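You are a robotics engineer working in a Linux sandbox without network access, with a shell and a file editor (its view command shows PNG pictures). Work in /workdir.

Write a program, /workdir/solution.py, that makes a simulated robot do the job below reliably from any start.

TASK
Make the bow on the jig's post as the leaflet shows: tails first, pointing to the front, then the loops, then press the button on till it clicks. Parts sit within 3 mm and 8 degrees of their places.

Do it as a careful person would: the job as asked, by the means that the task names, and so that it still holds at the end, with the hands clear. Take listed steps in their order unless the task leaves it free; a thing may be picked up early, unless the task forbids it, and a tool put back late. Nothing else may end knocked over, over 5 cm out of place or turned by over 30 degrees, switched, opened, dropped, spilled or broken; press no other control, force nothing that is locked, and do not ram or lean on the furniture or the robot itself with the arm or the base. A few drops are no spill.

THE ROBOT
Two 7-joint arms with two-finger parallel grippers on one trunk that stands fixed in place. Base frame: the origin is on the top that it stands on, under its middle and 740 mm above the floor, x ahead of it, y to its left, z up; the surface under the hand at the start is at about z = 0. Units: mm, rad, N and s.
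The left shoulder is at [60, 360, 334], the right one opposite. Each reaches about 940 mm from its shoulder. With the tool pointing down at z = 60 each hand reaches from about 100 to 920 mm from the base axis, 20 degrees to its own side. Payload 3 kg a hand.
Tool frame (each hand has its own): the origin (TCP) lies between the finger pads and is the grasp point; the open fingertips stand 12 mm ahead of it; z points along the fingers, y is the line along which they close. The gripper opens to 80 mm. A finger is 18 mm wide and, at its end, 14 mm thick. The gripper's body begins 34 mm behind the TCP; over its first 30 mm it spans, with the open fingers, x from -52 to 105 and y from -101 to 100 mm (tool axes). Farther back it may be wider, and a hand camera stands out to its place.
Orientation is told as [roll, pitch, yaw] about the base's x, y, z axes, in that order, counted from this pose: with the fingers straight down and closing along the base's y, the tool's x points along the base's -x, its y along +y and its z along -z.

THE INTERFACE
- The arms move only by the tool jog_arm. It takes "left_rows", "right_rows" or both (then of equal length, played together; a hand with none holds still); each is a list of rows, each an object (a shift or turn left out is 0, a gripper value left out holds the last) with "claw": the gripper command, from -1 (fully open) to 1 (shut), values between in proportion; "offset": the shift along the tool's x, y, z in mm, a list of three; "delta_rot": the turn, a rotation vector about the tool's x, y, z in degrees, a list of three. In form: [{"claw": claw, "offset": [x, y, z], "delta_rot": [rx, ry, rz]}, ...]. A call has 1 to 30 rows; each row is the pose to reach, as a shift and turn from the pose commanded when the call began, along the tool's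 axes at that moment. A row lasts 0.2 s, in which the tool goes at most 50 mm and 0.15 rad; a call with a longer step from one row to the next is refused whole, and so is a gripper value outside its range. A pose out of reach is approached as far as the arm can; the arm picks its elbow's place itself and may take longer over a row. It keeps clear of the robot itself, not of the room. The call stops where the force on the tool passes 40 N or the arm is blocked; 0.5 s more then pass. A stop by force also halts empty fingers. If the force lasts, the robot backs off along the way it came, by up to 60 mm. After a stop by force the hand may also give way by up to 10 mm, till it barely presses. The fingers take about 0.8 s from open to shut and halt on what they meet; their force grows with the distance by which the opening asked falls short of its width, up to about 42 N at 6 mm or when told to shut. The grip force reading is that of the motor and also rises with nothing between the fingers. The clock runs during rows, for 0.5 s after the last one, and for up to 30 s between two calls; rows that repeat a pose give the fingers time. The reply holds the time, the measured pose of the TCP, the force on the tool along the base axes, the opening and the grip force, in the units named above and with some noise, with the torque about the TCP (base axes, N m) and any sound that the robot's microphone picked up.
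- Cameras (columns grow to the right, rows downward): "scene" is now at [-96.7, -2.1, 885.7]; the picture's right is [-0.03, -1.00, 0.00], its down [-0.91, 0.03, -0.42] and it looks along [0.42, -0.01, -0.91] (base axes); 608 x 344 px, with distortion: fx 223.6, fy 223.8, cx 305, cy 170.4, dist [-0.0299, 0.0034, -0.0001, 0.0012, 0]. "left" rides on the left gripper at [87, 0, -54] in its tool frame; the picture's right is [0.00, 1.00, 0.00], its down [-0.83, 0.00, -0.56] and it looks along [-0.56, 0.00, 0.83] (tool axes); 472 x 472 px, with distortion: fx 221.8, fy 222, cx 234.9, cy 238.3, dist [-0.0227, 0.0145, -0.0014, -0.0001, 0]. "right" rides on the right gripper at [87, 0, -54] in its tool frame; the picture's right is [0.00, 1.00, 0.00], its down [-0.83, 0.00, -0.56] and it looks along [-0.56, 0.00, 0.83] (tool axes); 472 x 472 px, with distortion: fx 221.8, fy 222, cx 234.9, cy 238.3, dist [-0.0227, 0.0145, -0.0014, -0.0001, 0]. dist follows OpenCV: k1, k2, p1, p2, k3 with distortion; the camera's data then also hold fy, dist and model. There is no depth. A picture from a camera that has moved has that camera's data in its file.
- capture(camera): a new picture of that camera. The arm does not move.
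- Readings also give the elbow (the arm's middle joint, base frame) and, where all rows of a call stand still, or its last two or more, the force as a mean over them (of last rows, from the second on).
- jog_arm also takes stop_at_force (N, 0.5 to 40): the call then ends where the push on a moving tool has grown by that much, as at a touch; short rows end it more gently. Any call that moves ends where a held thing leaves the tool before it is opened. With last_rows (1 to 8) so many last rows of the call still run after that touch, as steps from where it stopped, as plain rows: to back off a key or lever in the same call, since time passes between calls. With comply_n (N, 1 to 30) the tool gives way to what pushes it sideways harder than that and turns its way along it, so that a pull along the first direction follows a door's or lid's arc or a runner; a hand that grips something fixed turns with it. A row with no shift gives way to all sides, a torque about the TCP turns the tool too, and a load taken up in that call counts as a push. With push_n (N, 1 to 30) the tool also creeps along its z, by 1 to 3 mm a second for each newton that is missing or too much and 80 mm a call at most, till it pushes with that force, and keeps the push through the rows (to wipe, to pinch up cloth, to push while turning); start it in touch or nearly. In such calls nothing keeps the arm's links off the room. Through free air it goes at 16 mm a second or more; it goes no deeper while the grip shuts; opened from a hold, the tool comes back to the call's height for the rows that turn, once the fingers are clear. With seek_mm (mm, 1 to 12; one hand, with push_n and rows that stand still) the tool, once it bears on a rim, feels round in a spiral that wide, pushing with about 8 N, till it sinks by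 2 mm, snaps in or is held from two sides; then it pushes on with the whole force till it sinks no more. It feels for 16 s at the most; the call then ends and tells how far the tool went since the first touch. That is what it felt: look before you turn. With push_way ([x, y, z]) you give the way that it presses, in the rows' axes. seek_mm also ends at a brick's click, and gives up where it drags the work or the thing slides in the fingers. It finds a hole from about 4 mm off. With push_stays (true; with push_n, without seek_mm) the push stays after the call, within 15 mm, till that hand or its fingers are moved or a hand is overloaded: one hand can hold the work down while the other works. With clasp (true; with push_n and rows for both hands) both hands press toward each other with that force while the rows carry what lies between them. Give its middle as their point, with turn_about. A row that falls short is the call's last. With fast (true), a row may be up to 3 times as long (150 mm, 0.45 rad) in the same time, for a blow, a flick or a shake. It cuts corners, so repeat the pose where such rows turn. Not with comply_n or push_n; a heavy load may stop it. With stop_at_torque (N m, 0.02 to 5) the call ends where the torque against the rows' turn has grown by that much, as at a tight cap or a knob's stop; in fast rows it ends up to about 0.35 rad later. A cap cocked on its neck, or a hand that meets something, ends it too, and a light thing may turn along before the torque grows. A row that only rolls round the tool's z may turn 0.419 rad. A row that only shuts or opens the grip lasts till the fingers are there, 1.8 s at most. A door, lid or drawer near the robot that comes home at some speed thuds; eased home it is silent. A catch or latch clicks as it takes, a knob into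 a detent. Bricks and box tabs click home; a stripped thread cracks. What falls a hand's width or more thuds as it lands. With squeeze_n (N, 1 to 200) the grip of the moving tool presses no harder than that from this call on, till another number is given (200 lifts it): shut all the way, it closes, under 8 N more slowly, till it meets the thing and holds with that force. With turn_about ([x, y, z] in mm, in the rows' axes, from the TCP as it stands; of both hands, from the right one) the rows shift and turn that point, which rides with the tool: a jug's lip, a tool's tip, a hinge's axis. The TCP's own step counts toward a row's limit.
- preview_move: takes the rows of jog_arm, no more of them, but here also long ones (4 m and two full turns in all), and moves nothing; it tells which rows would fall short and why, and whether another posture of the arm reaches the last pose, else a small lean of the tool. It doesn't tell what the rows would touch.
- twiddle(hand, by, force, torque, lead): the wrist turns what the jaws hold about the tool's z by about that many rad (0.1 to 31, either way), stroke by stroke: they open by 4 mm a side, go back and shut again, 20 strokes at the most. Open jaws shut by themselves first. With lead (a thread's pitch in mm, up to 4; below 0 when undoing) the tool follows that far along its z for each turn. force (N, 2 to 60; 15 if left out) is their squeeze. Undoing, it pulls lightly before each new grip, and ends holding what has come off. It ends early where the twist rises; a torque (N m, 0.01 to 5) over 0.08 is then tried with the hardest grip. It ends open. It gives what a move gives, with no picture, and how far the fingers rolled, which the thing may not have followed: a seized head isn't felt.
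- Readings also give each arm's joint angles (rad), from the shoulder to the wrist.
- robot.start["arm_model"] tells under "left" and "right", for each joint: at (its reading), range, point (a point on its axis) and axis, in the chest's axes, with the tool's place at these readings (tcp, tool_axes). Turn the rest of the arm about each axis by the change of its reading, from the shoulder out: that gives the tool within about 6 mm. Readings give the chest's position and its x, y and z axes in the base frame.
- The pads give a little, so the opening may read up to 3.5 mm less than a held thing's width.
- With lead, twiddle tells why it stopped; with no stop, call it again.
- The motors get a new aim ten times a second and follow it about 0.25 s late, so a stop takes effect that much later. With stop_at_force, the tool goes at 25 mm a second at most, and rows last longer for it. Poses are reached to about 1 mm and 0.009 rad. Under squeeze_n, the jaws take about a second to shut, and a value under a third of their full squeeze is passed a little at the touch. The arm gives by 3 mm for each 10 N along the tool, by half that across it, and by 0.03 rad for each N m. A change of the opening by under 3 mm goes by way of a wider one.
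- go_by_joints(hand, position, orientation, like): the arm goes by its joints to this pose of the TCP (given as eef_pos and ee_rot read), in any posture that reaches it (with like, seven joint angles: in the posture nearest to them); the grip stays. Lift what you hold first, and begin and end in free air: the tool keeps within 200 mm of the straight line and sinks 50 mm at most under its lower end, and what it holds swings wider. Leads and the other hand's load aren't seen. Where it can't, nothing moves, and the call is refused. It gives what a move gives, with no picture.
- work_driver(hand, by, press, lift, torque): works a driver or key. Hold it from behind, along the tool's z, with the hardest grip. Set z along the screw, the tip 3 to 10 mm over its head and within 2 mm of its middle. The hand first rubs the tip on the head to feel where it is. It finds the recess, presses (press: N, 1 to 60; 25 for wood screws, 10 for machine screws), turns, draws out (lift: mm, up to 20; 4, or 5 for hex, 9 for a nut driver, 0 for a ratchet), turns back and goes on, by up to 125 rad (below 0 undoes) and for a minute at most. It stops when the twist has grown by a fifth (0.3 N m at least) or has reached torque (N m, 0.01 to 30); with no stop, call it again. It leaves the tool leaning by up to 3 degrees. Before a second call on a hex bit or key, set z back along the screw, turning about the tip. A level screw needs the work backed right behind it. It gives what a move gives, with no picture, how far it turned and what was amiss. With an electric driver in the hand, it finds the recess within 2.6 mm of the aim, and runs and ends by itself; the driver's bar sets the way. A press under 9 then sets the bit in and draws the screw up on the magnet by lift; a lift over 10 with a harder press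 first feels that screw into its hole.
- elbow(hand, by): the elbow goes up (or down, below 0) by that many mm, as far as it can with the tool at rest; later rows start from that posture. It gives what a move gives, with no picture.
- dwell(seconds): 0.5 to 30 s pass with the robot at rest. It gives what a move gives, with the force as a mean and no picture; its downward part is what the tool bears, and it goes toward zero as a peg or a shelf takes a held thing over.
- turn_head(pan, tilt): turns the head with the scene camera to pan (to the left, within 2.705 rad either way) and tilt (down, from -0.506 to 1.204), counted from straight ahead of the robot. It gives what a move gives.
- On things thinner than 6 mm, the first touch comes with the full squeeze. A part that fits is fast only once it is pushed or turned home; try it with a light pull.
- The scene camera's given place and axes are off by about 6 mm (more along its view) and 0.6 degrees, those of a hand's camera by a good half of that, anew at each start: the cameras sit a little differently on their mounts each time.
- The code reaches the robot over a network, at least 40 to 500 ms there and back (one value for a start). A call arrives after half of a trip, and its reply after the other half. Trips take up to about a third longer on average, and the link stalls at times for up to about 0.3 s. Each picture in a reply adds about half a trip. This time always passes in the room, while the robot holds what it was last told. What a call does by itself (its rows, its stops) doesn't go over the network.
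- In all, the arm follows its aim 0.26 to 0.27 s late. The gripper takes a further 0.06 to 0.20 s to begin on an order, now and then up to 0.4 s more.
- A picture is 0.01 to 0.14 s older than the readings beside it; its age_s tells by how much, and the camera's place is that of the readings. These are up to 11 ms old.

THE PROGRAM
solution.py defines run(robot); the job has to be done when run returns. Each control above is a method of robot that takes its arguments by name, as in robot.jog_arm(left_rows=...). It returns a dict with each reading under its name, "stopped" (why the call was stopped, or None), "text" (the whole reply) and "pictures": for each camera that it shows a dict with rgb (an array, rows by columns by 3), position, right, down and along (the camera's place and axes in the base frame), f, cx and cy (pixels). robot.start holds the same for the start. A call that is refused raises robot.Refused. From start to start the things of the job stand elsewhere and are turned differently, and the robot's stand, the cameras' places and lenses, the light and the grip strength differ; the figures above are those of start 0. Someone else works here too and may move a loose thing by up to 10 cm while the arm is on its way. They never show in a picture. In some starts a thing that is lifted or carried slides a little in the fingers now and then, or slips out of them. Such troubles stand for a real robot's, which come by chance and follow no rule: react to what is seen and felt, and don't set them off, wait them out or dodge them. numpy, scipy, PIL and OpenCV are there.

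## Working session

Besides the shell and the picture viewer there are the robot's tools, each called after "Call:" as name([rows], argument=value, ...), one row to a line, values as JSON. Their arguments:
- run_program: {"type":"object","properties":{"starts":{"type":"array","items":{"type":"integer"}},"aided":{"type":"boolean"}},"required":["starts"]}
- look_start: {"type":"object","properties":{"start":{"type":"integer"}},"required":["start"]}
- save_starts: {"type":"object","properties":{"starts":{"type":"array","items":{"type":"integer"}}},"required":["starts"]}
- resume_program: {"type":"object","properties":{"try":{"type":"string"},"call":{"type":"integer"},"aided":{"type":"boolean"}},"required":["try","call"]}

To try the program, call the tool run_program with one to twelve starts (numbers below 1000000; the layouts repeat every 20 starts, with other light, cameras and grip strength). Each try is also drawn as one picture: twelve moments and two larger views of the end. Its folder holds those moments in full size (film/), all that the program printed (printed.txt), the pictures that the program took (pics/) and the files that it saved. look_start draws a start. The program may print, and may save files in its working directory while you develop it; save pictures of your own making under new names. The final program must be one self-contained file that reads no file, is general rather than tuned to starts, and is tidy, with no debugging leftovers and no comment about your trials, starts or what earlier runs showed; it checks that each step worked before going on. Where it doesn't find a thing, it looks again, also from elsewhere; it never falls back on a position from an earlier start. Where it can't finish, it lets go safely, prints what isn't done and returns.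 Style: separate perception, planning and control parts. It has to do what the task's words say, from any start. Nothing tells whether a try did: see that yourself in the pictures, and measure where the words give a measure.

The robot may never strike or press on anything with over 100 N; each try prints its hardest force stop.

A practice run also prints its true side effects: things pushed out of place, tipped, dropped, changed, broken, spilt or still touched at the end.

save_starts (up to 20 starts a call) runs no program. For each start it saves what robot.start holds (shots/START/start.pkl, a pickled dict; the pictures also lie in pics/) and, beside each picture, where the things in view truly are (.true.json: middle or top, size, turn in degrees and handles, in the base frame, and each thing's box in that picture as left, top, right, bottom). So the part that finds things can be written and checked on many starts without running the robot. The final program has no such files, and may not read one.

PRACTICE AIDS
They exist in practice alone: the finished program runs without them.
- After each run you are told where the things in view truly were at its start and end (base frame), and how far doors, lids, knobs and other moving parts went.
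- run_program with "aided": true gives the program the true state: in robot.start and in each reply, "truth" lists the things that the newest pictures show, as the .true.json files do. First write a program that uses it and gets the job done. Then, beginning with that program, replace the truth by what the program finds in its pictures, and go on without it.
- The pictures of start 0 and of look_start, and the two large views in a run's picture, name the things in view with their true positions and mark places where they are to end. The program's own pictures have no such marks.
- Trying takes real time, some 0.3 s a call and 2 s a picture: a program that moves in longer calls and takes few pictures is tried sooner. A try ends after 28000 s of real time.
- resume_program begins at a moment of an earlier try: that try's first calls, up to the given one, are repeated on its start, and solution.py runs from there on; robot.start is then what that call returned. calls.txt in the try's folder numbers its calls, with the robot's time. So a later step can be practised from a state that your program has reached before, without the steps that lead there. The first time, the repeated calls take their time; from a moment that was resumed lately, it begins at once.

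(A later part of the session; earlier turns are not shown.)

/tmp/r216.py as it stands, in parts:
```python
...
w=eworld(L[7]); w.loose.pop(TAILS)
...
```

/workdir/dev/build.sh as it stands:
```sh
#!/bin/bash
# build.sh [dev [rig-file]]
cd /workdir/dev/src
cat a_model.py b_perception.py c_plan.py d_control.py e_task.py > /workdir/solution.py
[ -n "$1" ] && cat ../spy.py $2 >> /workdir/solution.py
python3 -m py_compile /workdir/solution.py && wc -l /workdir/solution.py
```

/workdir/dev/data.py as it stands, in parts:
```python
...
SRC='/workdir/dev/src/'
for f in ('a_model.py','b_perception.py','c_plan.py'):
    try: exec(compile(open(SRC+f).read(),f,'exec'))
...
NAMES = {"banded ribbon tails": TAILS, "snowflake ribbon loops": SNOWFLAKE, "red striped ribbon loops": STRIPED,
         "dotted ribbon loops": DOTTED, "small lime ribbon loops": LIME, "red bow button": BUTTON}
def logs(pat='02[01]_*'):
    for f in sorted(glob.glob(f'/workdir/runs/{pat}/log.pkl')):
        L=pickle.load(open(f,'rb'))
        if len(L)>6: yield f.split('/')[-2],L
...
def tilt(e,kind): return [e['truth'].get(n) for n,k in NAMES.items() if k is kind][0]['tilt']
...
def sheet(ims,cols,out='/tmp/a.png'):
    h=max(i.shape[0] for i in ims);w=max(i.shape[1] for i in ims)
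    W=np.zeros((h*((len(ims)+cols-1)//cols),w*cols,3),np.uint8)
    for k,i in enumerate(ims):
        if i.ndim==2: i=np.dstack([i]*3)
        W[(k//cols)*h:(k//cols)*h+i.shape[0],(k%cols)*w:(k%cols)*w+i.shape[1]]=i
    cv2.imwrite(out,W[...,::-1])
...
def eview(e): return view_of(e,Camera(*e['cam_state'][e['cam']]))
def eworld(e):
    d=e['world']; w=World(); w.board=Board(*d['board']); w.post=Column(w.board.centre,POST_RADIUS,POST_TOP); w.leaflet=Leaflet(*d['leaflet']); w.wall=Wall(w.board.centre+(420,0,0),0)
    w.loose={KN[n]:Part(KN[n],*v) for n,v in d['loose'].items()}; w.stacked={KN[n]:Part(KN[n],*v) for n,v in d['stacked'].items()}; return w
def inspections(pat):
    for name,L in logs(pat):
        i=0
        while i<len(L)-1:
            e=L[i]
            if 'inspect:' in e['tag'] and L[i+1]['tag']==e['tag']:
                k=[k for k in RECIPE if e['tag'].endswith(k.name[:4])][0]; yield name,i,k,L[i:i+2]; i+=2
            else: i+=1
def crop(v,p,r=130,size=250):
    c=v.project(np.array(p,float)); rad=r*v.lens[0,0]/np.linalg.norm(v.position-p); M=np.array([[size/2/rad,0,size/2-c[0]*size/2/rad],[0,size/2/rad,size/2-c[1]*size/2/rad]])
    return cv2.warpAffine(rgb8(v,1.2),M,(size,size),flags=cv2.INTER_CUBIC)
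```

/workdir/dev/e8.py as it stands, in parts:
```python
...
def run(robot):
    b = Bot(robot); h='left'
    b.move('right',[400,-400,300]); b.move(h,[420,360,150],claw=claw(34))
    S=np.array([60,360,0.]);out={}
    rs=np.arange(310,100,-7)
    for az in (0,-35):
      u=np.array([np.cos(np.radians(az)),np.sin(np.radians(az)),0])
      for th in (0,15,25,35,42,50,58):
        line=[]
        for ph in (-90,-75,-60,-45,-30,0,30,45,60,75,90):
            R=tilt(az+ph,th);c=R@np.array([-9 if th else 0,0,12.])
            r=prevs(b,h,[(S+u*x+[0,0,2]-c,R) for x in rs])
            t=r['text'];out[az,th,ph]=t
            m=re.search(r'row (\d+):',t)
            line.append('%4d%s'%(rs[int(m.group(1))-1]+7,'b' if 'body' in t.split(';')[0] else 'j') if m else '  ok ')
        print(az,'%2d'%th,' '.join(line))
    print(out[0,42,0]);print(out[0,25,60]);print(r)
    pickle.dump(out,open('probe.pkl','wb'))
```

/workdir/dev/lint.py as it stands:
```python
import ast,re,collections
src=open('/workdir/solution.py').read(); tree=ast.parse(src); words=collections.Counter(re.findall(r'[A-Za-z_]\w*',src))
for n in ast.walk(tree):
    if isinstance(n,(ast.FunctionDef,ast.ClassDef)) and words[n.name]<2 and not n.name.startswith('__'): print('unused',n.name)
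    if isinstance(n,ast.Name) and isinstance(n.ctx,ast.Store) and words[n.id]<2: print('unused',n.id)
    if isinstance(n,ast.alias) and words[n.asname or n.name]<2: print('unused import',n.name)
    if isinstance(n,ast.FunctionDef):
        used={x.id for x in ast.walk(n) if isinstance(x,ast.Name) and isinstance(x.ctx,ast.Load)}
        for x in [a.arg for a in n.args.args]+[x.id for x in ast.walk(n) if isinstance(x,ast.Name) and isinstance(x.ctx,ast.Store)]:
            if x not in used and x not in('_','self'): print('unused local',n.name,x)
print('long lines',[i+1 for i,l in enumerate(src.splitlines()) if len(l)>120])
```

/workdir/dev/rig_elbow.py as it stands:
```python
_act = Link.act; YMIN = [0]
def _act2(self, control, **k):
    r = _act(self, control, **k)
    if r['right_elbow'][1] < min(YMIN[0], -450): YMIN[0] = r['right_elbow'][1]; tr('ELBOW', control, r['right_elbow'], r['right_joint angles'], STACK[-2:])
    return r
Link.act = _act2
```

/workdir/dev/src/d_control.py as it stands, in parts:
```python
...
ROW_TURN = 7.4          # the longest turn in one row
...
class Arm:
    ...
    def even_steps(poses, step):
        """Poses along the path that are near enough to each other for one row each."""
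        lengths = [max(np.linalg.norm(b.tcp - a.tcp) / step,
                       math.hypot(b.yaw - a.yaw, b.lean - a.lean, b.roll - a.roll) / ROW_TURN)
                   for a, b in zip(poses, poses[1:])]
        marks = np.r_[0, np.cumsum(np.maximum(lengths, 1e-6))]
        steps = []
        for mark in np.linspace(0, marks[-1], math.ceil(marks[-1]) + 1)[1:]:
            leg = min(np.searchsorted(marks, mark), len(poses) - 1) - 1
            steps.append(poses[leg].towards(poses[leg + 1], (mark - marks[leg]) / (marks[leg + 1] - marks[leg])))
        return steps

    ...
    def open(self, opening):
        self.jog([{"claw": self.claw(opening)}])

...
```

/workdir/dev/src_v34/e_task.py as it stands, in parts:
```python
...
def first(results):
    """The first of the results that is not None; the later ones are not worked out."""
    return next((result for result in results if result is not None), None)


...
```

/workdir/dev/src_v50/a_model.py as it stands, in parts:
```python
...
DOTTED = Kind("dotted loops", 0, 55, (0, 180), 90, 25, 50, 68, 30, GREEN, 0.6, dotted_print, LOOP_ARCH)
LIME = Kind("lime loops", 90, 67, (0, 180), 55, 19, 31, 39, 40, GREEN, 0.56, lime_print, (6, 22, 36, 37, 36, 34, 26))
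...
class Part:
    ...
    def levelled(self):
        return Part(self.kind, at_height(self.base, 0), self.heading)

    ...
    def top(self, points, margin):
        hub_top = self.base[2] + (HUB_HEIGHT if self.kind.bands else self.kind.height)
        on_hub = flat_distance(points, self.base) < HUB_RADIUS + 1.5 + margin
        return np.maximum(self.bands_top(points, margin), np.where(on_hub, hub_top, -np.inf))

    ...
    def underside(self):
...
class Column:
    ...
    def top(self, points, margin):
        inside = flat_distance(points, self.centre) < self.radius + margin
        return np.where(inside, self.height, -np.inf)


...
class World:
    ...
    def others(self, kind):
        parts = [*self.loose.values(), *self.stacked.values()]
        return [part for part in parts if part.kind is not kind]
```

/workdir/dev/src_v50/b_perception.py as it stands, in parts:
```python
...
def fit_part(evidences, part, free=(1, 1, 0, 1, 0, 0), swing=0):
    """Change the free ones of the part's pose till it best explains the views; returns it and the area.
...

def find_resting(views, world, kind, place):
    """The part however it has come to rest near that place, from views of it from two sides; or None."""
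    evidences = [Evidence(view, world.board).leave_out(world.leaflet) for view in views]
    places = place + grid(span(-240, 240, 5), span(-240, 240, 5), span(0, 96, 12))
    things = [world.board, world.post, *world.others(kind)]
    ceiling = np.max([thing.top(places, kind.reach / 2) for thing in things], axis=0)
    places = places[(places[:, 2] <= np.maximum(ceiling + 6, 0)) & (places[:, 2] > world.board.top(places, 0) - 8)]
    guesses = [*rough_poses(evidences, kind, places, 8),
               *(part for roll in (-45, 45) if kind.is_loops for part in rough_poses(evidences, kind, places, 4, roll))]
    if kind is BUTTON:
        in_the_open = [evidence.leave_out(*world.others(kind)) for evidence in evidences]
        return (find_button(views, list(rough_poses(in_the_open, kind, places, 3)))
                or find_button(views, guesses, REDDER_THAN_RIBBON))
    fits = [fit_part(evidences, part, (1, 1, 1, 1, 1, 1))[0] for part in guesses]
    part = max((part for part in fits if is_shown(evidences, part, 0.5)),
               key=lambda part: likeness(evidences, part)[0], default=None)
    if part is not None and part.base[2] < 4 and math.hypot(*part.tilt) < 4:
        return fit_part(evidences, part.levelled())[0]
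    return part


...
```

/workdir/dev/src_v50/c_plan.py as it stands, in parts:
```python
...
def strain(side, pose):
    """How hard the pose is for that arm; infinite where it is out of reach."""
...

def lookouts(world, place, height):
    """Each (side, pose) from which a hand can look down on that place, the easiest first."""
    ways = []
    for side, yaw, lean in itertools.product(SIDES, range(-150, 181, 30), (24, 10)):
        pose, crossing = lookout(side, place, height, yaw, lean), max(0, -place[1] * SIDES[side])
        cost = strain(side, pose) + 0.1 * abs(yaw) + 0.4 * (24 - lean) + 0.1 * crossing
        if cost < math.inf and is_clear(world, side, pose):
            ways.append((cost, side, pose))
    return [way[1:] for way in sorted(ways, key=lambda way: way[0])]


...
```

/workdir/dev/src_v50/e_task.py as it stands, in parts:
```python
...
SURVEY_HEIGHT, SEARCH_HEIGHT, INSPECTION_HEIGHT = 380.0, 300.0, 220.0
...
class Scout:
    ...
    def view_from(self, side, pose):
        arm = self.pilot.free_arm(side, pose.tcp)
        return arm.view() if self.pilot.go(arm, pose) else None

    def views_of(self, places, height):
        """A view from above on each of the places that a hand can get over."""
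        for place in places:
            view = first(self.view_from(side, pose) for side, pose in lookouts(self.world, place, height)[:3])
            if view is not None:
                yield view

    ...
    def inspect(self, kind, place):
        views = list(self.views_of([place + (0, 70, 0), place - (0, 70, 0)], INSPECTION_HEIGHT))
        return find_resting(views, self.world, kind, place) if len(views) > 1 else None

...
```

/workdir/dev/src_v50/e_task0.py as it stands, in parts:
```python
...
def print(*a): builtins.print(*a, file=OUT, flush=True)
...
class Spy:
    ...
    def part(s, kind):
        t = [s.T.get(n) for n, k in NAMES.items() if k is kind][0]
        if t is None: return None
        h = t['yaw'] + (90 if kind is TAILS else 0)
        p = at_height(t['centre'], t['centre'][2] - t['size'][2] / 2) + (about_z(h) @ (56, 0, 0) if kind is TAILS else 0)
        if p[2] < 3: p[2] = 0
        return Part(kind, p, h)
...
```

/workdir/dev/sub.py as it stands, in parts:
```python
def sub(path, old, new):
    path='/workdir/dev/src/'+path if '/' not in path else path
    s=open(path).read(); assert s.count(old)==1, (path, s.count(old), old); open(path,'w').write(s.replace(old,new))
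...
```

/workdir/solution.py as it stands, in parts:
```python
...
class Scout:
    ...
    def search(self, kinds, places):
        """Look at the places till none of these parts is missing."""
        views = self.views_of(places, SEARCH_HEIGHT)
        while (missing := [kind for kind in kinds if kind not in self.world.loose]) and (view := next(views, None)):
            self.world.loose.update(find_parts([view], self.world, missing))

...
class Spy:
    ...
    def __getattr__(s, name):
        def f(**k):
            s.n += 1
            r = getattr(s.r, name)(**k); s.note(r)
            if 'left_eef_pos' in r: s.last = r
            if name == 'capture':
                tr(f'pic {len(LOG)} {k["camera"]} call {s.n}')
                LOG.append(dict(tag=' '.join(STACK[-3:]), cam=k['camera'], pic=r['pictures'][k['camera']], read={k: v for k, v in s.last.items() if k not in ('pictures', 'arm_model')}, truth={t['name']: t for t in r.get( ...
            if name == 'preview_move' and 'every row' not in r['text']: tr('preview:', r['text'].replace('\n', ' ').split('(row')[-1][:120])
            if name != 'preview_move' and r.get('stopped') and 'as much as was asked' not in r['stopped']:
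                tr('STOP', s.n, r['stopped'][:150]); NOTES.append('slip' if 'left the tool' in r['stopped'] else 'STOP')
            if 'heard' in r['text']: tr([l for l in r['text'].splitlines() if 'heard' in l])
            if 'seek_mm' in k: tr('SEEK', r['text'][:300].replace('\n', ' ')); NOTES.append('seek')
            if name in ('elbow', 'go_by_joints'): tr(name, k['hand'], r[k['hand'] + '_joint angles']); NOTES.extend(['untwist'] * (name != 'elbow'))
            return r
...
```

```bash
cd /workdir; cat > /tmp/ed.py <<'EOF'
exec(open('/workdir/dev/sub.py').read())
sub('b_perception.py', '''def find_resting(views, world, kind, place):''', '''def lies_flat(world, part):
    """Whether the part is flat on the table; with nothing under it, a small rise or tilt is an error of sight."""
    props, points = (world.board, *world.fixtures, *world.others(part.kind)), part.levelled().underside()
    propped = any(prop.top(points, 0).max() > 0 for prop in props)
    return max(part.base[2], math.hypot(*part.tilt)) < (4 if propped else 14)


def find_resting(views, world, kind, place):''')
sub('b_perception.py', '''    if part is not None and part.base[2] < 4 and math.hypot(*part.tilt) < 4:
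        return fit_part(evidences, part.levelled())[0]
    return part
''', '''    return fit_part(evidences, part.levelled())[0] if part is not None and lies_flat(world, part) else part
''')
sub('c_plan.py', '''def lookouts(world, place, height):
    """Each (side, pose) from which a hand can look down on that place, the easiest first."""''',
'''def lookouts(world, place, height, favoured=None):
    """Each (side, pose) from which a hand can look down on that place, the easiest and the favoured side first."""''')
sub('c_plan.py', '''        cost = strain(side, pose) + 0.1 * abs(yaw) + 0.4 * (24 - lean) + 0.1 * crossing
''', '''        cost = strain(side, pose) + 0.1 * abs(yaw) + 0.4 * (24 - lean) + 0.1 * crossing - 40 * (side == favoured)
''')
sub('e_task.py', '''    def views_of(self, places, height):
        """A view from above on each of the places that a hand can get over."""
        for place in places:
            view = first(self.view_from(side, pose) for side, pose in lookouts(self.world, place, height)[:3])
''', '''    def views_of(self, places, height, favoured=None):
        """A view from above on each of the places that a hand can get over."""
        for place in places:
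            view = first(self.view_from(side, pose) for side, pose in lookouts(self.world, place, height, favoured)[:3])
''')
sub('e_task.py', '''        views = list(self.views_of([place + (0, 70, 0), place - (0, 70, 0)], INSPECTION_HEIGHT))
''', '''        """Look from two sides, best with one hand: two cameras disagree a little, which would pass for depth."""
        easiest = first(side for side, _ in lookouts(self.world, place, INSPECTION_HEIGHT))
        views = list(self.views_of([place + (0, 70, 0), place - (0, 70, 0)], INSPECTION_HEIGHT, easiest))
''')
EOF
python3 /tmp/ed.py; timeout 300 python3 /tmp/r216.py | grep -v flat; cat > /tmp/lk.py <<'EOF'
exec(open('/workdir/dev/data.py').read())
import collections
for run in ('052_start216','049_start141','041_start163'):
    name,L=next(logs(run)); w=eworld(L[8]); C=collections.Counter(); worst=0
    for x in (150,250,350,450,550):
        for dy in (-350,-250,-150,-50,50,150,250,350):
            place=np.array([x,w.post.centre[1]+dy,0.])
            ways=lookouts(w,place,220); fav=first(s for s,_ in ways)
            ab=[first(iter(lookouts(w,place+(0,d,0),220,fav))) for d in (70,-70)]
            C[''.join(a[0][0] if a else '-' for a in ab)]+=1
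            worst=max(worst,*(strain(*a) for a in ab if a))
    print(run,dict(C),worst)
EOF
timeout 500 python3 /tmp/lk.py; cat dev/rig_drop.py
```

```text
062_left [503.12 -17.02   0.  ] 275 [0. 0.] like (np.float64(0.9522393756558545), 1.0) area 10785.249801864624 t2
115_left [507.8 -16.1   0. ] 342 [0. 0.] like (np.float64(0.9452748481448238), 1.0) area 10768.456902694703 t2
164_left [517.03 -22.5    0.  ] 339 [0. 0.] like (np.float64(0.9425951216097982), 1.0) area 10762.926284523011 t1
206_left [518.12 -23.12   0.  ] 339 [0. 0.] like (np.float64(0.9144608027006957), 1.0) area 10712.173506488802 t2
374_left [518.9  -25.17   0.  ] 339 [0. 0.] like (np.float64(0.9440698085903627), 1.0) area 10821.580289325713 t2

def rig(spy):
    """DEV: let each part fall once, somewhere on its way to the post."""
    import random
    rng = random.Random(int(abs(spy.start['left_eef_pos'][0]) * 10) + RIG_SEED); dropped = []; state = {}
    carry, jog = Builder.carry, Arm.jog
    def rigged_carry(self, arm, plan):
        k = plan.part.kind
        if plan.onto_post and dropped.count(k) < RIG_TIMES.get(k.name[:3], 0):
            dropped.append(k); state['n'] = 0; state['kind'] = k
        try: return carry(self, arm, plan)
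        finally: state.clear()
    def rigged_jog(self, rows, **o):
        if state:
            state['n'] += 1
            if state['n'] == 2:
                i = int(rng.uniform(*RIG_SHARE) * (len(rows) - 3)); rows = [dict(r) for r in rows[:i + 4]]
                rows[i]['claw'] = -0.1; jog(self, rows, **o); jog(self, [{'claw': 1.0}]); state.clear()
                return 'dropped'
        return jog(self, rows, **o)
    Builder.carry, Arm.jog = rigged_carry, rigged_jogTraceback (most recent call last):
  File "/tmp/lk.py", line 11, in <module>
    worst=max(worst,*(strain(*a) for a in ab if a))
TypeError: 'float' object is not iterable
```

```bash
cd /workdir; sed -i 's/worst=max(worst,\*(strain(\*a) for a in ab if a))/worst=max([worst]+[strain(*a) for a in ab if a])/' /tmp/lk.py; timeout 500 python3 /tmp/lk.py; cp dev/rig_drop.py /tmp/rig_d.py; cat >> /tmp/rig_d.py <<'EOF'

RIG_SEED=77; RIG_SHARE=(0.05,0.75); RIG_TIMES={'tai':1,'sno':1,'str':1,'dot':1,'lim':1}
EOF
cat dev/rig_elbow.py >> /tmp/rig_d.py; dev/build.sh dev /tmp/rig_d.py
```

```text
052_start216 {'rr': 31, '-r': 2, '--': 1, 'r-': 1, 'll': 5} 11.090634165292464
049_start141 {'rr': 5, 'll': 32, '-l': 1, '--': 1, 'l-': 1} 33.35664551934143
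041_start163 {'--': 2, 'r-': 1, 'rr': 18, 'll': 18, '-l': 1} 32.55530728219116
2301 /workdir/solution.py
```

Call:
run_program(starts=[176,180,183,194,188,181], aided=true)

```text
start 176: the program ran to its end; ended at 655 s after 464 calls; force stops 0; side effects: none; picture: runs/053_start176/film.png
truly, at the start (base frame, mm): banded ribbon tails middle [501.0, 53.0, 6.0], turned -177.0 degrees; snowflake ribbon loops middle [181.0, -79.0, 15.0], turned 69.0 degrees; red striped ribbon loops middle [205.0, -599.0, 15.0], turned -101.0 degrees; dotted ribbon loops middle [327.0, -557.0, 15.0], turned -106.0 degrees; small lime ribbon loops middle [438.0, -517.0, 20.0], turned -78.0 degrees; red bow button middle [509.0, -652.0, 17.0], turned -21.0 degrees; bow leaflet middle [602.0, -328.0, 133.0], turned -91.0 degrees; green bow back middle [360.0, -280.0, 51.0], turned -90.0 degrees
truly, at the end (base frame, mm): banded ribbon tails middle [305.0, -283.0, 25.0], turned -88.0 degrees; snowflake ribbon loops middle [360.0, -281.0, 46.0], turned -60.0 degrees; red striped ribbon loops middle [360.0, -280.0, 58.0], turned -120.0 degrees; dotted ribbon loops middle [360.0, -281.0, 70.0], turned 0.0 degrees; small lime ribbon loops middle [361.0, -281.0, 87.0], turned 91.0 degrees; red bow button middle [360.0, -280.0, 96.0], turned -6.0 degrees
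The bow is made.
true turns [2, 0, 0, 0, 1] calls 464 recover recover recover recover recover

start 180: the program ran to its end; ended at 627 s after 562 calls; force stops 0; side effects: none; picture: runs/053_start180/film.png
truly, at the start (base frame, mm): banded ribbon tails middle [434.0, 306.0, 6.0], turned -113.0 degrees; snowflake ribbon loops middle [196.0, 267.0, 15.0], turned -112.0 degrees; red striped ribbon loops middle [174.0, -207.0, 15.0], turned -62.0 degrees; dotted ribbon loops middle [303.0, -236.0, 15.0], turned -85.0 degrees; small lime ribbon loops middle [467.0, -249.0, 20.0], turned -118.0 degrees; red bow button middle [489.0, -362.0, 17.0], turned -75.0 degrees; bow leaflet middle [643.0, 34.0, 133.0], turned -89.0 degrees; green bow back middle [360.0, 20.0, 51.0], turned -90.0 degrees
truly, at the end (base frame, mm): banded ribbon tails middle [305.0, 20.0, 25.0], turned -90.0 degrees; snowflake ribbon loops middle [360.0, 20.0, 46.0], turned 121.0 degrees; red striped ribbon loops middle [361.0, 20.0, 58.0], turned -120.0 degrees; dotted ribbon loops middle [361.0, 21.0, 70.0], turned 180.0 degrees; small lime ribbon loops middle [361.0, 20.0, 87.0], turned -90.0 degrees; red bow button middle [360.0, 20.0, 96.0], turned -61.0 degrees
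The bow is made.
true turns [0, 1, 0, 0, 0] calls 562 recover recover recover recover recover

start 183: the program ran to its end; ended at 556 s after 510 calls; force stops 0; side effects: none; picture: runs/053_start183/film.png
truly, at the start (base frame, mm): banded ribbon tails middle [354.0, 328.0, 6.0], turned -88.0 degrees; snowflake ribbon loops middle [200.0, 334.0, 15.0], turned -109.0 degrees; red striped ribbon loops middle [147.0, -199.0, 15.0], turned -67.0 degrees; dotted ribbon loops middle [280.0, -248.0, 15.0], turned -104.0 degrees; small lime ribbon loops middle [402.0, -194.0, 20.0], turned -81.0 degrees; red bow button middle [373.0, -309.0, 17.0], turned 132.0 degrees; bow leaflet middle [583.0, 96.0, 133.0], turned -89.0 degrees
truly, at the end (base frame, mm): banded ribbon tails middle [254.0, 20.0, 25.0], turned -90.0 degrees; snowflake ribbon loops middle [309.0, 20.0, 46.0], turned 121.0 degrees; red striped ribbon loops middle [309.0, 20.0, 58.0], turned -122.0 degrees; dotted ribbon loops middle [334.0, -145.0, 24.0], turned -151.0 degrees; small lime ribbon loops middle [403.0, -196.0, 20.0], turned -82.0 degrees; red bow button middle [373.0, -309.0, 17.0], turned 132.0 degrees; bow leaflet middle [583.0, 96.0, 133.0], turned -89.0 degrees
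Stopped: the dotted loops couldn't be found.
Not done: the dotted loops: not on the post; the lime loops: not on the post; the button: not on the post.
true turns [0, 1, -2, 29, 8] calls 510 recover recover recover

start 194: the program ran to its end; ended at 557 s after 494 calls; force stops 0; side effects: none; picture: runs/053_start194/film.png
truly, at the start (base frame, mm): banded ribbon tails middle [551.0, 268.0, 6.0], turned 136.0 degrees; snowflake ribbon loops middle [348.0, 205.0, 15.0], turned -107.0 degrees; red striped ribbon loops middle [267.0, -375.0, 15.0], turned -99.0 degrees; dotted ribbon loops middle [372.0, -384.0, 15.0], turned -94.0 degrees; small lime ribbon loops middle [472.0, -317.0, 20.0], turned -137.0 degrees; red bow button middle [513.0, -426.0, 17.0], turned 85.0 degrees; bow leaflet middle [648.0, -78.0, 133.0], turned -93.0 degrees; green bow back middle [360.0, -80.0, 51.0], turned -90.0 degrees
truly, at the end (base frame, mm): banded ribbon tails middle [304.0, -79.0, 25.0], turned -91.0 degrees; snowflake ribbon loops middle [360.0, -80.0, 46.0], turned 121.0 degrees; red striped ribbon loops middle [359.0, -80.0, 58.0], turned -121.0 degrees; dotted ribbon loops middle [359.0, -80.0, 70.0], turned -1.0 degrees; small lime ribbon loops middle [360.0, -80.0, 87.0], turned -91.0 degrees; red bow button middle [360.0, -80.0, 96.0], turned 99.0 degrees
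The bow is made.
true turns [-1, 1, -1, -1, -1] calls 494 recover recover recover recover recover

start 188: the program ran to its end; ended at 434 s after 389 calls; force stops 0; side effects: none; picture: runs/053_start188/film.png
truly, at the start (base frame, mm): banded ribbon tails middle [451.0, 266.0, 6.0], turned -112.0 degrees; snowflake ribbon loops middle [257.0, 307.0, 15.0], turned 98.0 degrees; red striped ribbon loops middle [217.0, -300.0, 15.0], turned -69.0 degrees; dotted ribbon loops middle [354.0, -309.0, 15.0], turned -88.0 degrees; small lime ribbon loops middle [433.0, -292.0, 20.0], turned -81.0 degrees; red bow button middle [513.0, -284.0, 17.0], turned -28.0 degrees; bow leaflet middle [660.0, -50.0, 133.0], turned -90.0 degrees; green bow back middle [360.0, -30.0, 51.0], turned -90.0 degrees
truly, at the end (base frame, mm): banded ribbon tails middle [304.0, -31.0, 25.0], turned -89.0 degrees; snowflake ribbon loops middle [359.0, -30.0, 46.0], turned 121.0 degrees; red striped ribbon loops middle [360.0, -30.0, 58.0], turned -121.0 degrees; dotted ribbon loops middle [367.0, -164.0, 37.0], turned -154.0 degrees; small lime ribbon loops middle [433.0, -292.0, 20.0], turned -81.0 degrees; red bow button middle [513.0, -284.0, 17.0], turned -28.0 degrees
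Stopped: row 4 steps farther than a row can; nothing moved.
Not done: the dotted loops: not on the post; the lime loops: not on the post; the button: not on the post.
true turns [1, 1, -1, 26, 9] calls 389 recover recover recover recover

start 181: the program ran to its end; ended at 590 s after 434 calls; force stops 0; side effects: none; picture: runs/053_start181/film.png
truly, at the start (base frame, mm): banded ribbon tails middle [438.0, 588.0, 6.0], turned -87.0 degrees; red striped ribbon loops middle [224.0, 1.0, 15.0], turned -85.0 degrees; dotted ribbon loops middle [308.0, -12.0, 15.0], turned -86.0 degrees; small lime ribbon loops middle [532.0, 68.0, 20.0], turned -108.0 degrees; red bow button middle [533.0, -45.0, 17.0], turned -52.0 degrees; bow leaflet middle [643.0, 426.0, 133.0], turned -89.0 degrees; green bow back middle [360.0, 320.0, 51.0], turned -90.0 degrees
truly, at the end (base frame, mm): banded ribbon tails middle [305.0, 320.0, 25.0], turned -90.0 degrees; snowflake ribbon loops middle [360.0, 321.0, 46.0], turned -57.0 degrees; red striped ribbon loops middle [360.0, 321.0, 58.0], turned -120.0 degrees; dotted ribbon loops middle [360.0, 320.0, 70.0], turned 0.0 degrees; small lime ribbon loops middle [474.0, 195.0, 19.0], turned -119.0 degrees; red bow button middle [533.0, -45.0, 17.0], turned -52.0 degrees
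Stopped: the lime loops couldn't be found.
Not done: the lime loops: not on the post; the button: not on the post.
true turns [0, 3, 0, 0, -29] calls 434 recover recover recover recover
```

```bash
cd /workdir; grep -hE "= find_resting" runs/053*/trace.txt | sed 's/.*-> //' | cut -c1-120; grep -E "ELBOW|was blocked" runs/053*/trace.txt | cut -c1-200; dev/build.sh; python3 dev/lint.py
```

```text
tail[450.7 -33.3   0. ] h5 ERR[-0.  -1.2  0.  -0.2] tilt0 
snow[ 297.8 -210.5   21. ] h166 t[ 0.8 14.2] ERR[-0.2 -4.5 -1.   0.2] tilt15 cpu 4
stri[ 348.  -387.1   16. ] h164 t[-2.2 -2.9] ERR[ 1.  -0.1 -3.  -0.1] tilt4 cpu 4
dott[ 330.2 -535.9    0. ] h83 ERR[ 1.2 -1.9  0.   0.3] tilt0 cpu 3
lime[ 420.9 -444.9   -0.2] h91 t[-7.3  4.3] ERR[ 0.9  1.1 -0.2  0.8] tilt7 cpu 4
lime[ 420.6 -444.5    1. ] h91 t[-8.6  0.8] ERR[0.6 1.5 1.  1.1] tilt7 cpu 4
tail[470. 252.   0.] h259 ERR[-0.3 -0.1  0.  -0.3] tilt0 
snow[278.3 151.6  18. ] h64 t[14.1 -4.4] ERR[-0.7 -3.4  1.  -0.4] tilt13 cpu 4
stri[ 252.7 -116.4   21.7] h94 t[ -8.5 -30.1] ERR[ 7.7  1.6  1.7 -0.5] tilt31 cpu 4
stri[ 252.4 -116.2   19.8] h94 t[ -7.5 -29.2] ERR[ 7.4  1.8 -0.2 -0.4] tilt31 cpu 4
dott[ 308.  -196.4    4.5] h76 t[-3.9  8.5] ERR[-2.  -0.4 -0.5  0.6] tilt7 cpu 4
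lime[ 468.  -248.2    0. ] h63 ERR[ 0.  -2.2  0.   1.1] tilt0 cpu 4
tail[411.8 470.1   0. ] h311 ERR[ 0.   0.3  0.  -0.4] tilt0 
snow[287.1 451.   16.9] h-9 t[-0.1  0.8] ERR[ 0.1  1.  -1.1 -0.2] tilt0 cpu 3
stri[315.7 182.8  13.3] h177 t[ -0.5 -37.2] ERR[-1.3  8.8  3.3 -0.8] tilt36 cpu 5
dott[320.5  80.    0. ] h116 ERR[-1.5 -0.   0.  -0.6] tilt0 cpu 3
None cpu 4
None cpu 4
None 
None 
None 
None 
None 
None 
tail[402. 303.   0.] h57 ERR[-0.5 -0.9  0.  -0.2] tilt0 
snow[292.2 223.7   0. ] h198 ERR[-0.8 -1.3  0.  -0.4] tilt0 cpu 3
stri[234.8 -74.8  18.8] h89 t[-7.2  1.5] ERR[-0.2  1.2 -0.2 -0.4] tilt6 cpu 4
stri[235.6 -74.7  17.1] h89 t[-6.9  1.6] ERR[ 0.6  1.3 -1.9 -0.1] tilt6 cpu 3
None cpu 4
None cpu 4
None cpu 4
None 
None cpu 4
None 
tail[448.6 143.4   4. ] h364 t[ 4.2 -9. ] ERR[-1.2 -2.5 -4.  -0.7] tilt9 
tail[448.3 142.9   5.4] h364 t[ 3.8 -9.5] ERR[-1.5 -2.9 -2.6 -0.7] tilt9 
snow[267.1 274.1   0. ] h98 ERR[-0.9 -0.9  0.   0.1] tilt0 cpu 4
stri[ 180.1 -132.7    0. ] h108 ERR[-1.9  0.3  0.  -0.5] tilt0 cpu 5
None cpu 5
None cpu 4
dott[ 361.4 -153.4   26.1] h29 t[-6.5 52. ] ERR[-5.6 10.6  3.1  0.6] tilt50 cpu 4
tail[450.4 106.7   0. ] h278 ERR[-0.4  0.2  0.  -0.5] tilt0 
snow[354.1  35.1  17.8] h99 t[1.4 0.3] ERR[ 0.1 -0.9 -0.2 -0.7] tilt0 cpu 4
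snow[355.2  36.4  17.9] h100 t[ 0.2 -1.9] ERR[ 1.2  0.4 -0.1 -0.3] tilt0 cpu 5
stri[ 313.4 -232.8   11.2] h68 t[-10.3   0.3] ERR[-0.6  1.2  0.2  0.2] tilt10 cpu 4
stri[ 314.4 -232.2   11.2] h68 t[-9.8  1.1] ERR[ 0.4  1.8  0.2 -0.3] tilt10 cpu 4
dott[ 366.1 -351.2    0. ] h110 ERR[-1.9 -1.2  0.  -0.5] tilt0 cpu 3
lime[ 441.4 -245.     0. ] h49 ERR[-1.6 -2.   0.   0.3] tilt0 cpu 4
runs/053_start176/trace.txt:     ELBOW jog_arm [128.0, -468.5, 630.7] [-0.85, 0.154, -0.229, 2.815, 0.545, 0.6, 0.155] ['add:stri', 'lower_to']
runs/053_start176/trace.txt:     ELBOW jog_arm [131.7, -474.6, 631.0] [-0.857, 0.187, -0.215, 2.805, 0.593, 0.581, 0.12] ['add:stri', 'lower_to']
runs/053_start176/trace.txt:     ELBOW jog_arm [150.3, -500.6, 615.5] [-0.916, 0.274, -0.14, 2.777, 0.651, 0.532, 0.061] ['lower_to', 'feel_down']
runs/053_start194/trace.txt:       ELBOW jog_arm [-141.7, -491.1, 550.8] [0.379, -1.045, -0.623, 2.693, -0.572, 1.731, -0.134] ['hover', 'go']
2165 /workdir/solution.py
unused local banded_print along
unused run
long lines []
```

```bash
cd /workdir; tail -22 runs/053_start188/trace.txt | cut -c1-220; cat > /tmp/v3.py <<'EOF'
exec(open('/workdir/dev/data.py').read())
ims=[]
for run,k in (('053_start183',DOTTED),('053_start181',LIME),('053_start188',DOTTED)):
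    n=0
    for name,i,kk,es in inspections(run):
        if kk is k and n<2:
            n+=1
            T=[e['seen'][[n for n,x in NAMES.items() if x is k][0]] for e in es][-1]; print(run,i,T,[ (e['cam'],eview(e).position) for e in es])
            ims+=[crop(eview(e),T['centre'],130,400) for e in es]
sheet(ims,4)
EOF
timeout 200 python3 /tmp/v3.py
```

```text
         > inspect(dott [ 227.4 -289.3    0. ]) call 348
           pic 45 right call 351
           pic 46 right call 354
           = find_resting(dott [ 227.4 -289.3    0. ]) -> dott[ 361.4 -153.4   26.1] h29 t[-6.5 52. ] ERR[-5.6 10.6  3.1  0.6] tilt50 cpu 4
         < inspect -> dott[ 361.4 -153.4   26.1] h29 t[-6.5 52. ] ERR[-5.6 10.6  3.1  0.6] tilt50 cpu 4
       < find_again -> dott[ 361.4 -153.4   26.1] h29 t[-6.5 52. ] ERR[-5.6 10.6  3.1  0.6] tilt50 cpu 14
   > approach(dott[ 361.4 -153.4   26.1] h29 t[-6.5 52. ]) call 354
     > hover(Plan(left 170/25 w22 SHIFT dott[ 281.4 -233.4    0. ] h-1 c74)) call 354
     < hover -> True 
   < approach -> Plan(left 170/25 w22 SHIFT dott[ 281.4 -233.4    0. ] h-1 c74) 
   > lower_to(left Pose[ 364. -163.   39. -173.   24.  -30.]) call 364
     = feel_down(left Pose[ 364. -163.   39. -173.   24.  -30.] 4) -> -0.2 
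   < lower_to -> True 
   > take(left Plan(left 170/25 w22 SHIFT dott[ 281.4 -233.4    0. ] h-1 c74)) call 368
     pic 47 left call 370
     = measure_part(dott[ 362.5 -155.1   24.4] h29 t[-6.5 27. ]) -> None 
   < take -> True 
   > carry(left Plan(left 170/25 w22 SHIFT dott[ 281.4 -233.4    0. ] h-1 c74)) call 370
 > withdraw() call 373
   = feel_down(left Pose[ 365. -162.   14. -173.   24.  -31.] 4 3) -> 23.8 
      force [-0.5, 0.2, 1.1] off [-0.4 -1.3 23.8] [1.079, 0.86, 0.127, 1.555, -0.614, 1.279, -1.367] stopped in row 21 (left hand): the force on the tool changed
 true turns [1, 1, -1, 26, 9] calls 389 recover recover recover recover
053_start183 46 {'name': 'dotted ribbon loops', 'centre': [334.0, -145.0, 24.0], 'size': [180.0, 50.0, 30.0], 'yaw': -151.0, 'tilt': 172, 'foot_top_z': [-4.0, 51.0]} [('right', array([286.72,  62.69, 298.93])), ('right', array([285.57, -72.36, 302.65]))]
053_start183 48 {'name': 'dotted ribbon loops', 'centre': [334.0, -145.0, 24.0], 'size': [180.0, 50.0, 30.0], 'yaw': -151.0, 'tilt': 172, 'foot_top_z': [-4.0, 51.0]} [('left', array([167.42,  84.22, 292.69])), ('left', array([169.57, -49.46, 296.69]))]
053_start181 49 {'name': 'small lime ribbon loops', 'centre': [474.0, 195.0, 19.0], 'size': [111.0, 38.0, 40.0], 'yaw': -119.0, 'tilt': 90, 'foot_top_z': [0.0, 38.0]} [('left', array([343.75, 393.54, 303.24])), ('left', array([341.36, 250.73, 305.24]))]
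053_start181 51 {'name': 'small lime ribbon loops', 'centre': [474.0, 195.0, 19.0], 'size': [111.0, 38.0, 40.0], 'yaw': -119.0, 'tilt': 90, 'foot_top_z': [0.0, 38.0]} [('left', array([223.01, 392.12, 302.81])), ('left', array([223.48, 254.09, 303.61]))]
053_start188 41 {'name': 'dotted ribbon loops', 'centre': [367.0, -164.0, 38.0], 'size': [180.0, 50.0, 30.0], 'yaw': -152.0, 'tilt': 50, 'foot_top_z': [-4.0, 79.0]} [('right', array([342.21,  -3.01, 293.01])), ('right', array([ 341.42, -145.04,  292.34]))]
053_start188 43 {'name': 'dotted ribbon loops', 'centre': [367.0, -164.0, 38.0], 'size': [180.0, 50.0, 30.0], 'yaw': -152.0, 'tilt': 50, 'foot_top_z': [-4.0, 79.0]} [('right', array([224.08,  38.39, 290.54])), ('right', array([ 223.48, -102.7 ,  289.74]))]
```

View /tmp/a.png

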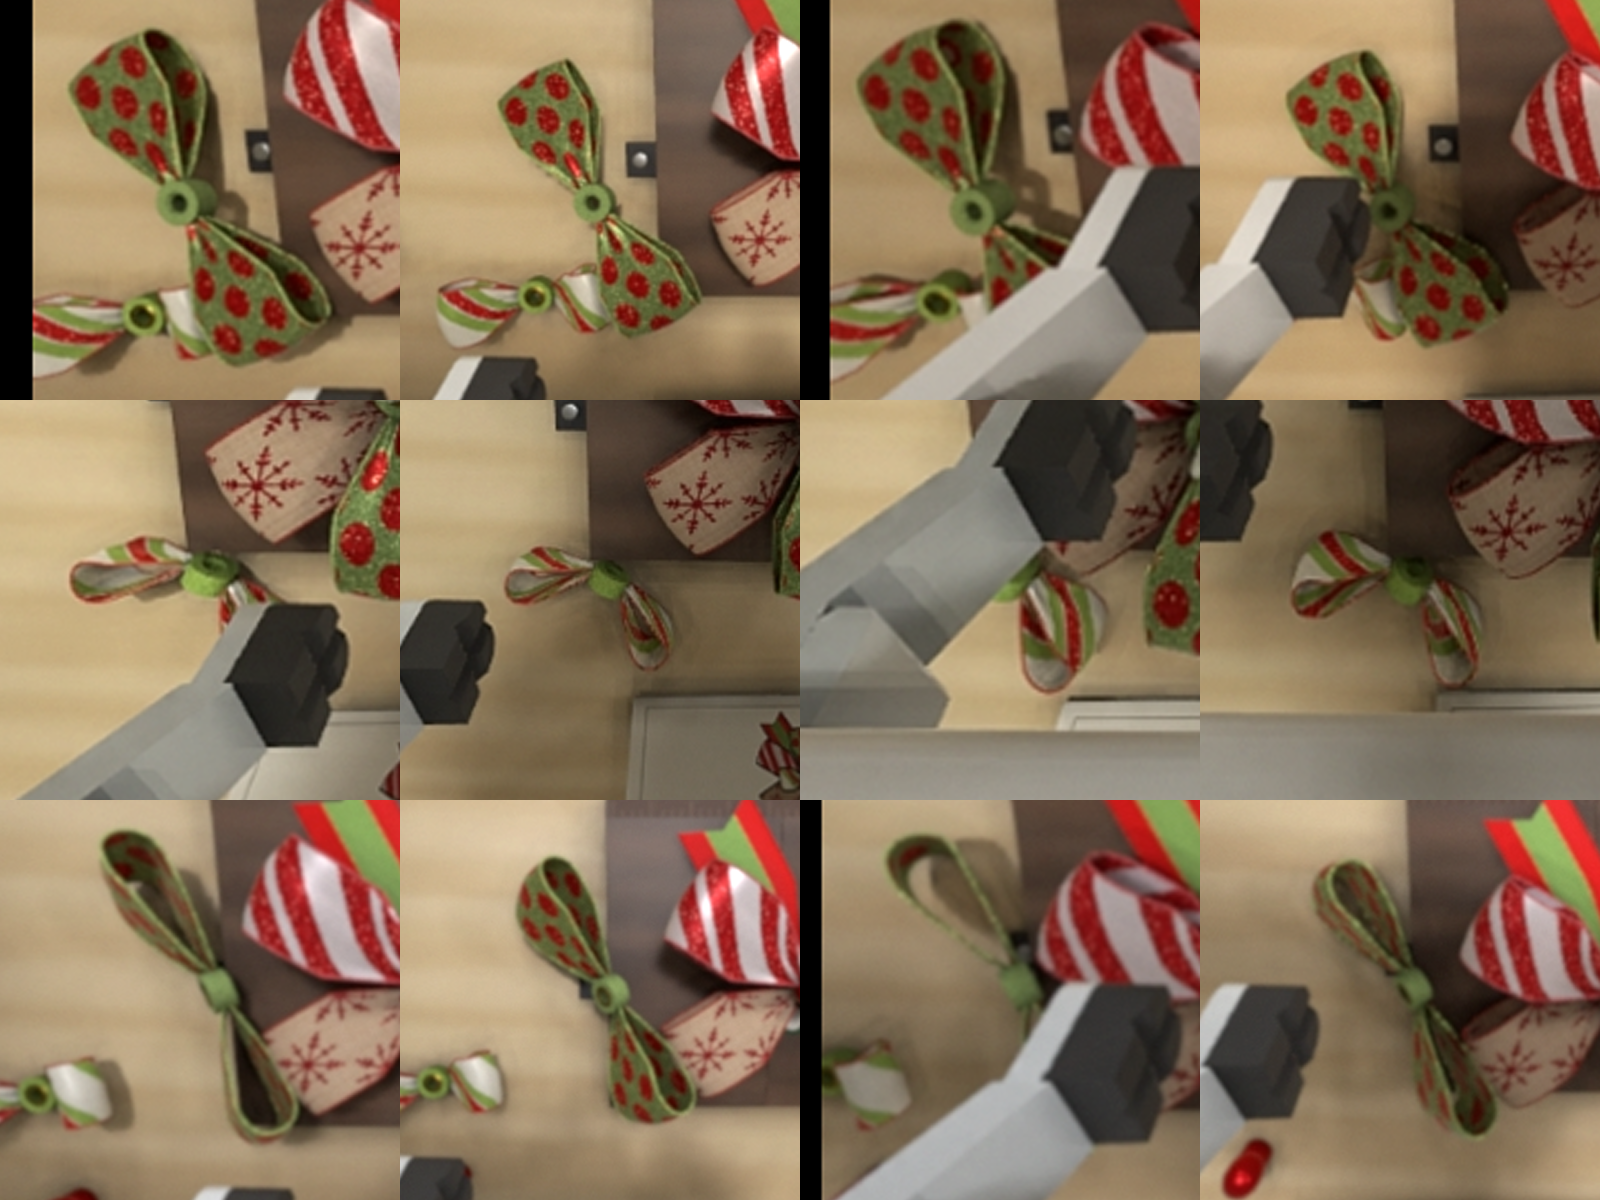

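```bash
cd /workdir; cat > /tmp/sl.py <<'EOF'
import glob,re,collections
tot=0; runs=0; C=collections.Counter()
for f in sorted(glob.glob('/workdir/runs/*/trace.txt')):
    src=open(f.replace('trace.txt','solution.py')).read() if glob.glob(f.replace('trace.txt','solution.py')) else ''
    rig='def rig(' in src
    T=open(f).read().splitlines(); runs+=not rig
    for i,l in enumerate(T):
        if 'left the tool' in l and l.strip().startswith('STOP'):
            nxt=[x for x in T[i+1:i+25] if 'find_resting' in x or 'recheck ->' in x]
            prev=[x for x in T[max(0,i-6):i] if x.strip().startswith('>')]
            row=re.search(r'row (\d+)',l).group(1)
            m=re.search(r'-> (\w+)\[([^\]]*)\].*tilt(\d+)',nxt[0]) if nxt else None
            print(f.split('/')[-2],'RIG' if rig else '   ','row',row,prev[-1].strip()[:60] if prev else '', '=>', (m.group(1),m.group(2),m.group(3)) if m else (nxt[0].strip()[-40:] if nxt else '?'))
print(runs)
EOF
python3 /tmp/sl.py | cut -c1-190
```

```text
021_start31     row 7  => ?
021_start34     row 10  => ?
021_start37     row 6  => ?
023_start46     row 4 > carry(right Plan(right 10/35 w22 post tail[309.5 119.5  19 => ('tail', '358. 397.   0.', '0')
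025_start59     row 9 > carry(left Plan(left 0/30 w22 post snow[359.9 120.2  37.7] => ('snow', '279.7 366.1   0. ', '0')
028_start59     row 8 > carry(right Plan(right 0/25 w22 post dott[359.9 120.1  55. => ('dott', ' 317.2 -128.     0. ', '0')
032_start42 RIG row 4 > carry(left Plan(left 0/25 w22 SHIFT tail[471.3 566.    0.  => ('tail', '524.6 564.    0. ', '0')
032_start42 RIG row 4 > carry(left Plan(left 0/30 w22 post snow[360.  320.3  37.7] => ('snow', '164.3 548.8   0. ', '0')
032_start42 RIG row 4 > carry(right Plan(right 0/25 w22 SHIFT lime[410.6  98.4   0 => lime [410.7 180.5   0. ]) -> None cpu 12
036_start117     row 7 > carry(left Plan(left 0/40 w22 post tail[359.5  20.   19. ] => ('tail', '510.6 332.    0. ', '0')
036_start117     row 7 > carry(left Plan(left 0/40 w22 post tail[359.5  20.   19. ] => ('tail', '451.7 325.1   0. ', '0')
036_start117     row 1 > inspect(lime [ 448.2 -236.2    0. ]) call 182 => ('lime', ' 447.7 -236.6    0. ', '0')
037_start140     row 1 > inspect(tail [486.  284.6   0. ]) call 29 => ('tail', '480.8 287.4   0. ', '0')
037_start140     row 12 > carry(right Plan(right 0/15 w24 post butt[360.   20.3  79. => ('butt', ' 411.9 -181.9    0. ', '82')
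037_start142     row 11 > carry(right Plan(right 0/-15 w24 post butt[360.  319.9  79 => ('butt', '443.6  52.7   0. ', '0')
037_start143     row 16 > carry(left Plan(left -10/30 w22 post snow[310.1  19.6  37. => ('snow', '295.9 177.8   1.8', '11')
037_start143     row 3 > carry(left Plan(left 180/30 w22 SHIFT snow[295.9 217.8   0 => ('snow', '294.9 183.2   0. ', '0')
037_start145     row 11 > carry(right Plan(right 0/15 w24 post butt[360.  119.9  79. => ('butt', '497.6 -88.7   0. ', '0')
037_start149     row 9 > carry(left Plan(left 0/40 w22 post tail[359.4  19.8  19. ] => ('tail', '463.4 251.4  -1.7', '2')
038_start143 RIG row 7 > take(right Plan(right 0/15 w24 post butt[309.6  19.8  79.5 => ('butt', ' 301.7 -391.8    9.6', '83')
041_start163     row 4 > carry(left Plan(left 0/40 w22 post tail[310.2  19.6  19. ] => ('tail', '456.7 396.8   0. ', '0')
043_start147 RIG row 15 > carry(right Plan(right 180/59 w25.0 SHIFT butt[ 375.9 -184 => ('butt', ' 454.4 -249.7   10.4', '84')
044_start156 RIG row 10 > carry(left Plan(left 20/40 w22 post tail[ 359.5 -280.3   1 => ('tail', '397.5 -84.3   0.7', '8')
047_start166 RIG row 7 > carry(left Plan(left 180/52 w25.0 SHIFT butt[197.6 -45.7   => ('butt', '352.4 -98.9  10.4', '90')
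048_start141 RIG row 11 > carry(right Plan(right 100/-0.4135530759778554 w29.5 SHIFT => ('butt', '569.   67.1  10.4', '90')
049_start141 RIG row 7 > carry(left Plan(left 180/30 w22 SHIFT tail[455.1 590.9   0 => ('tail', '495.9 590.2   0. ', '0')
049_start141 RIG row 9 > carry(right Plan(right 0/25 w22 post dott[360.1 320.   57. => ('dott', '322.3  63.3   0. ', '0')
76
```

```bash
cd /workdir; cat > /tmp/ed.py <<'EOF'
exec(open('/workdir/dev/sub.py').read())
sub('d_control.py', '''math.hypot(b.yaw - a.yaw, b.lean - a.lean, b.roll - a.roll) / ROW_TURN)''',
 '''math.hypot(abs(b.yaw - a.yaw) + abs(b.roll - a.roll), b.lean - a.lean) / ROW_TURN)''')
EOF
python3 /tmp/ed.py; dev/build.sh; python3 dev/lint.py; rm -rf dev/src_v54; cp -r dev/src dev/src_v54; cp solution.py dev/solution_v54.py; dev/build.sh dev /workdir/dev/rig_elbow.py
```

```text
2165 /workdir/solution.py
unused local banded_print along
unused run
long lines []
2278 /workdir/solution.py
```

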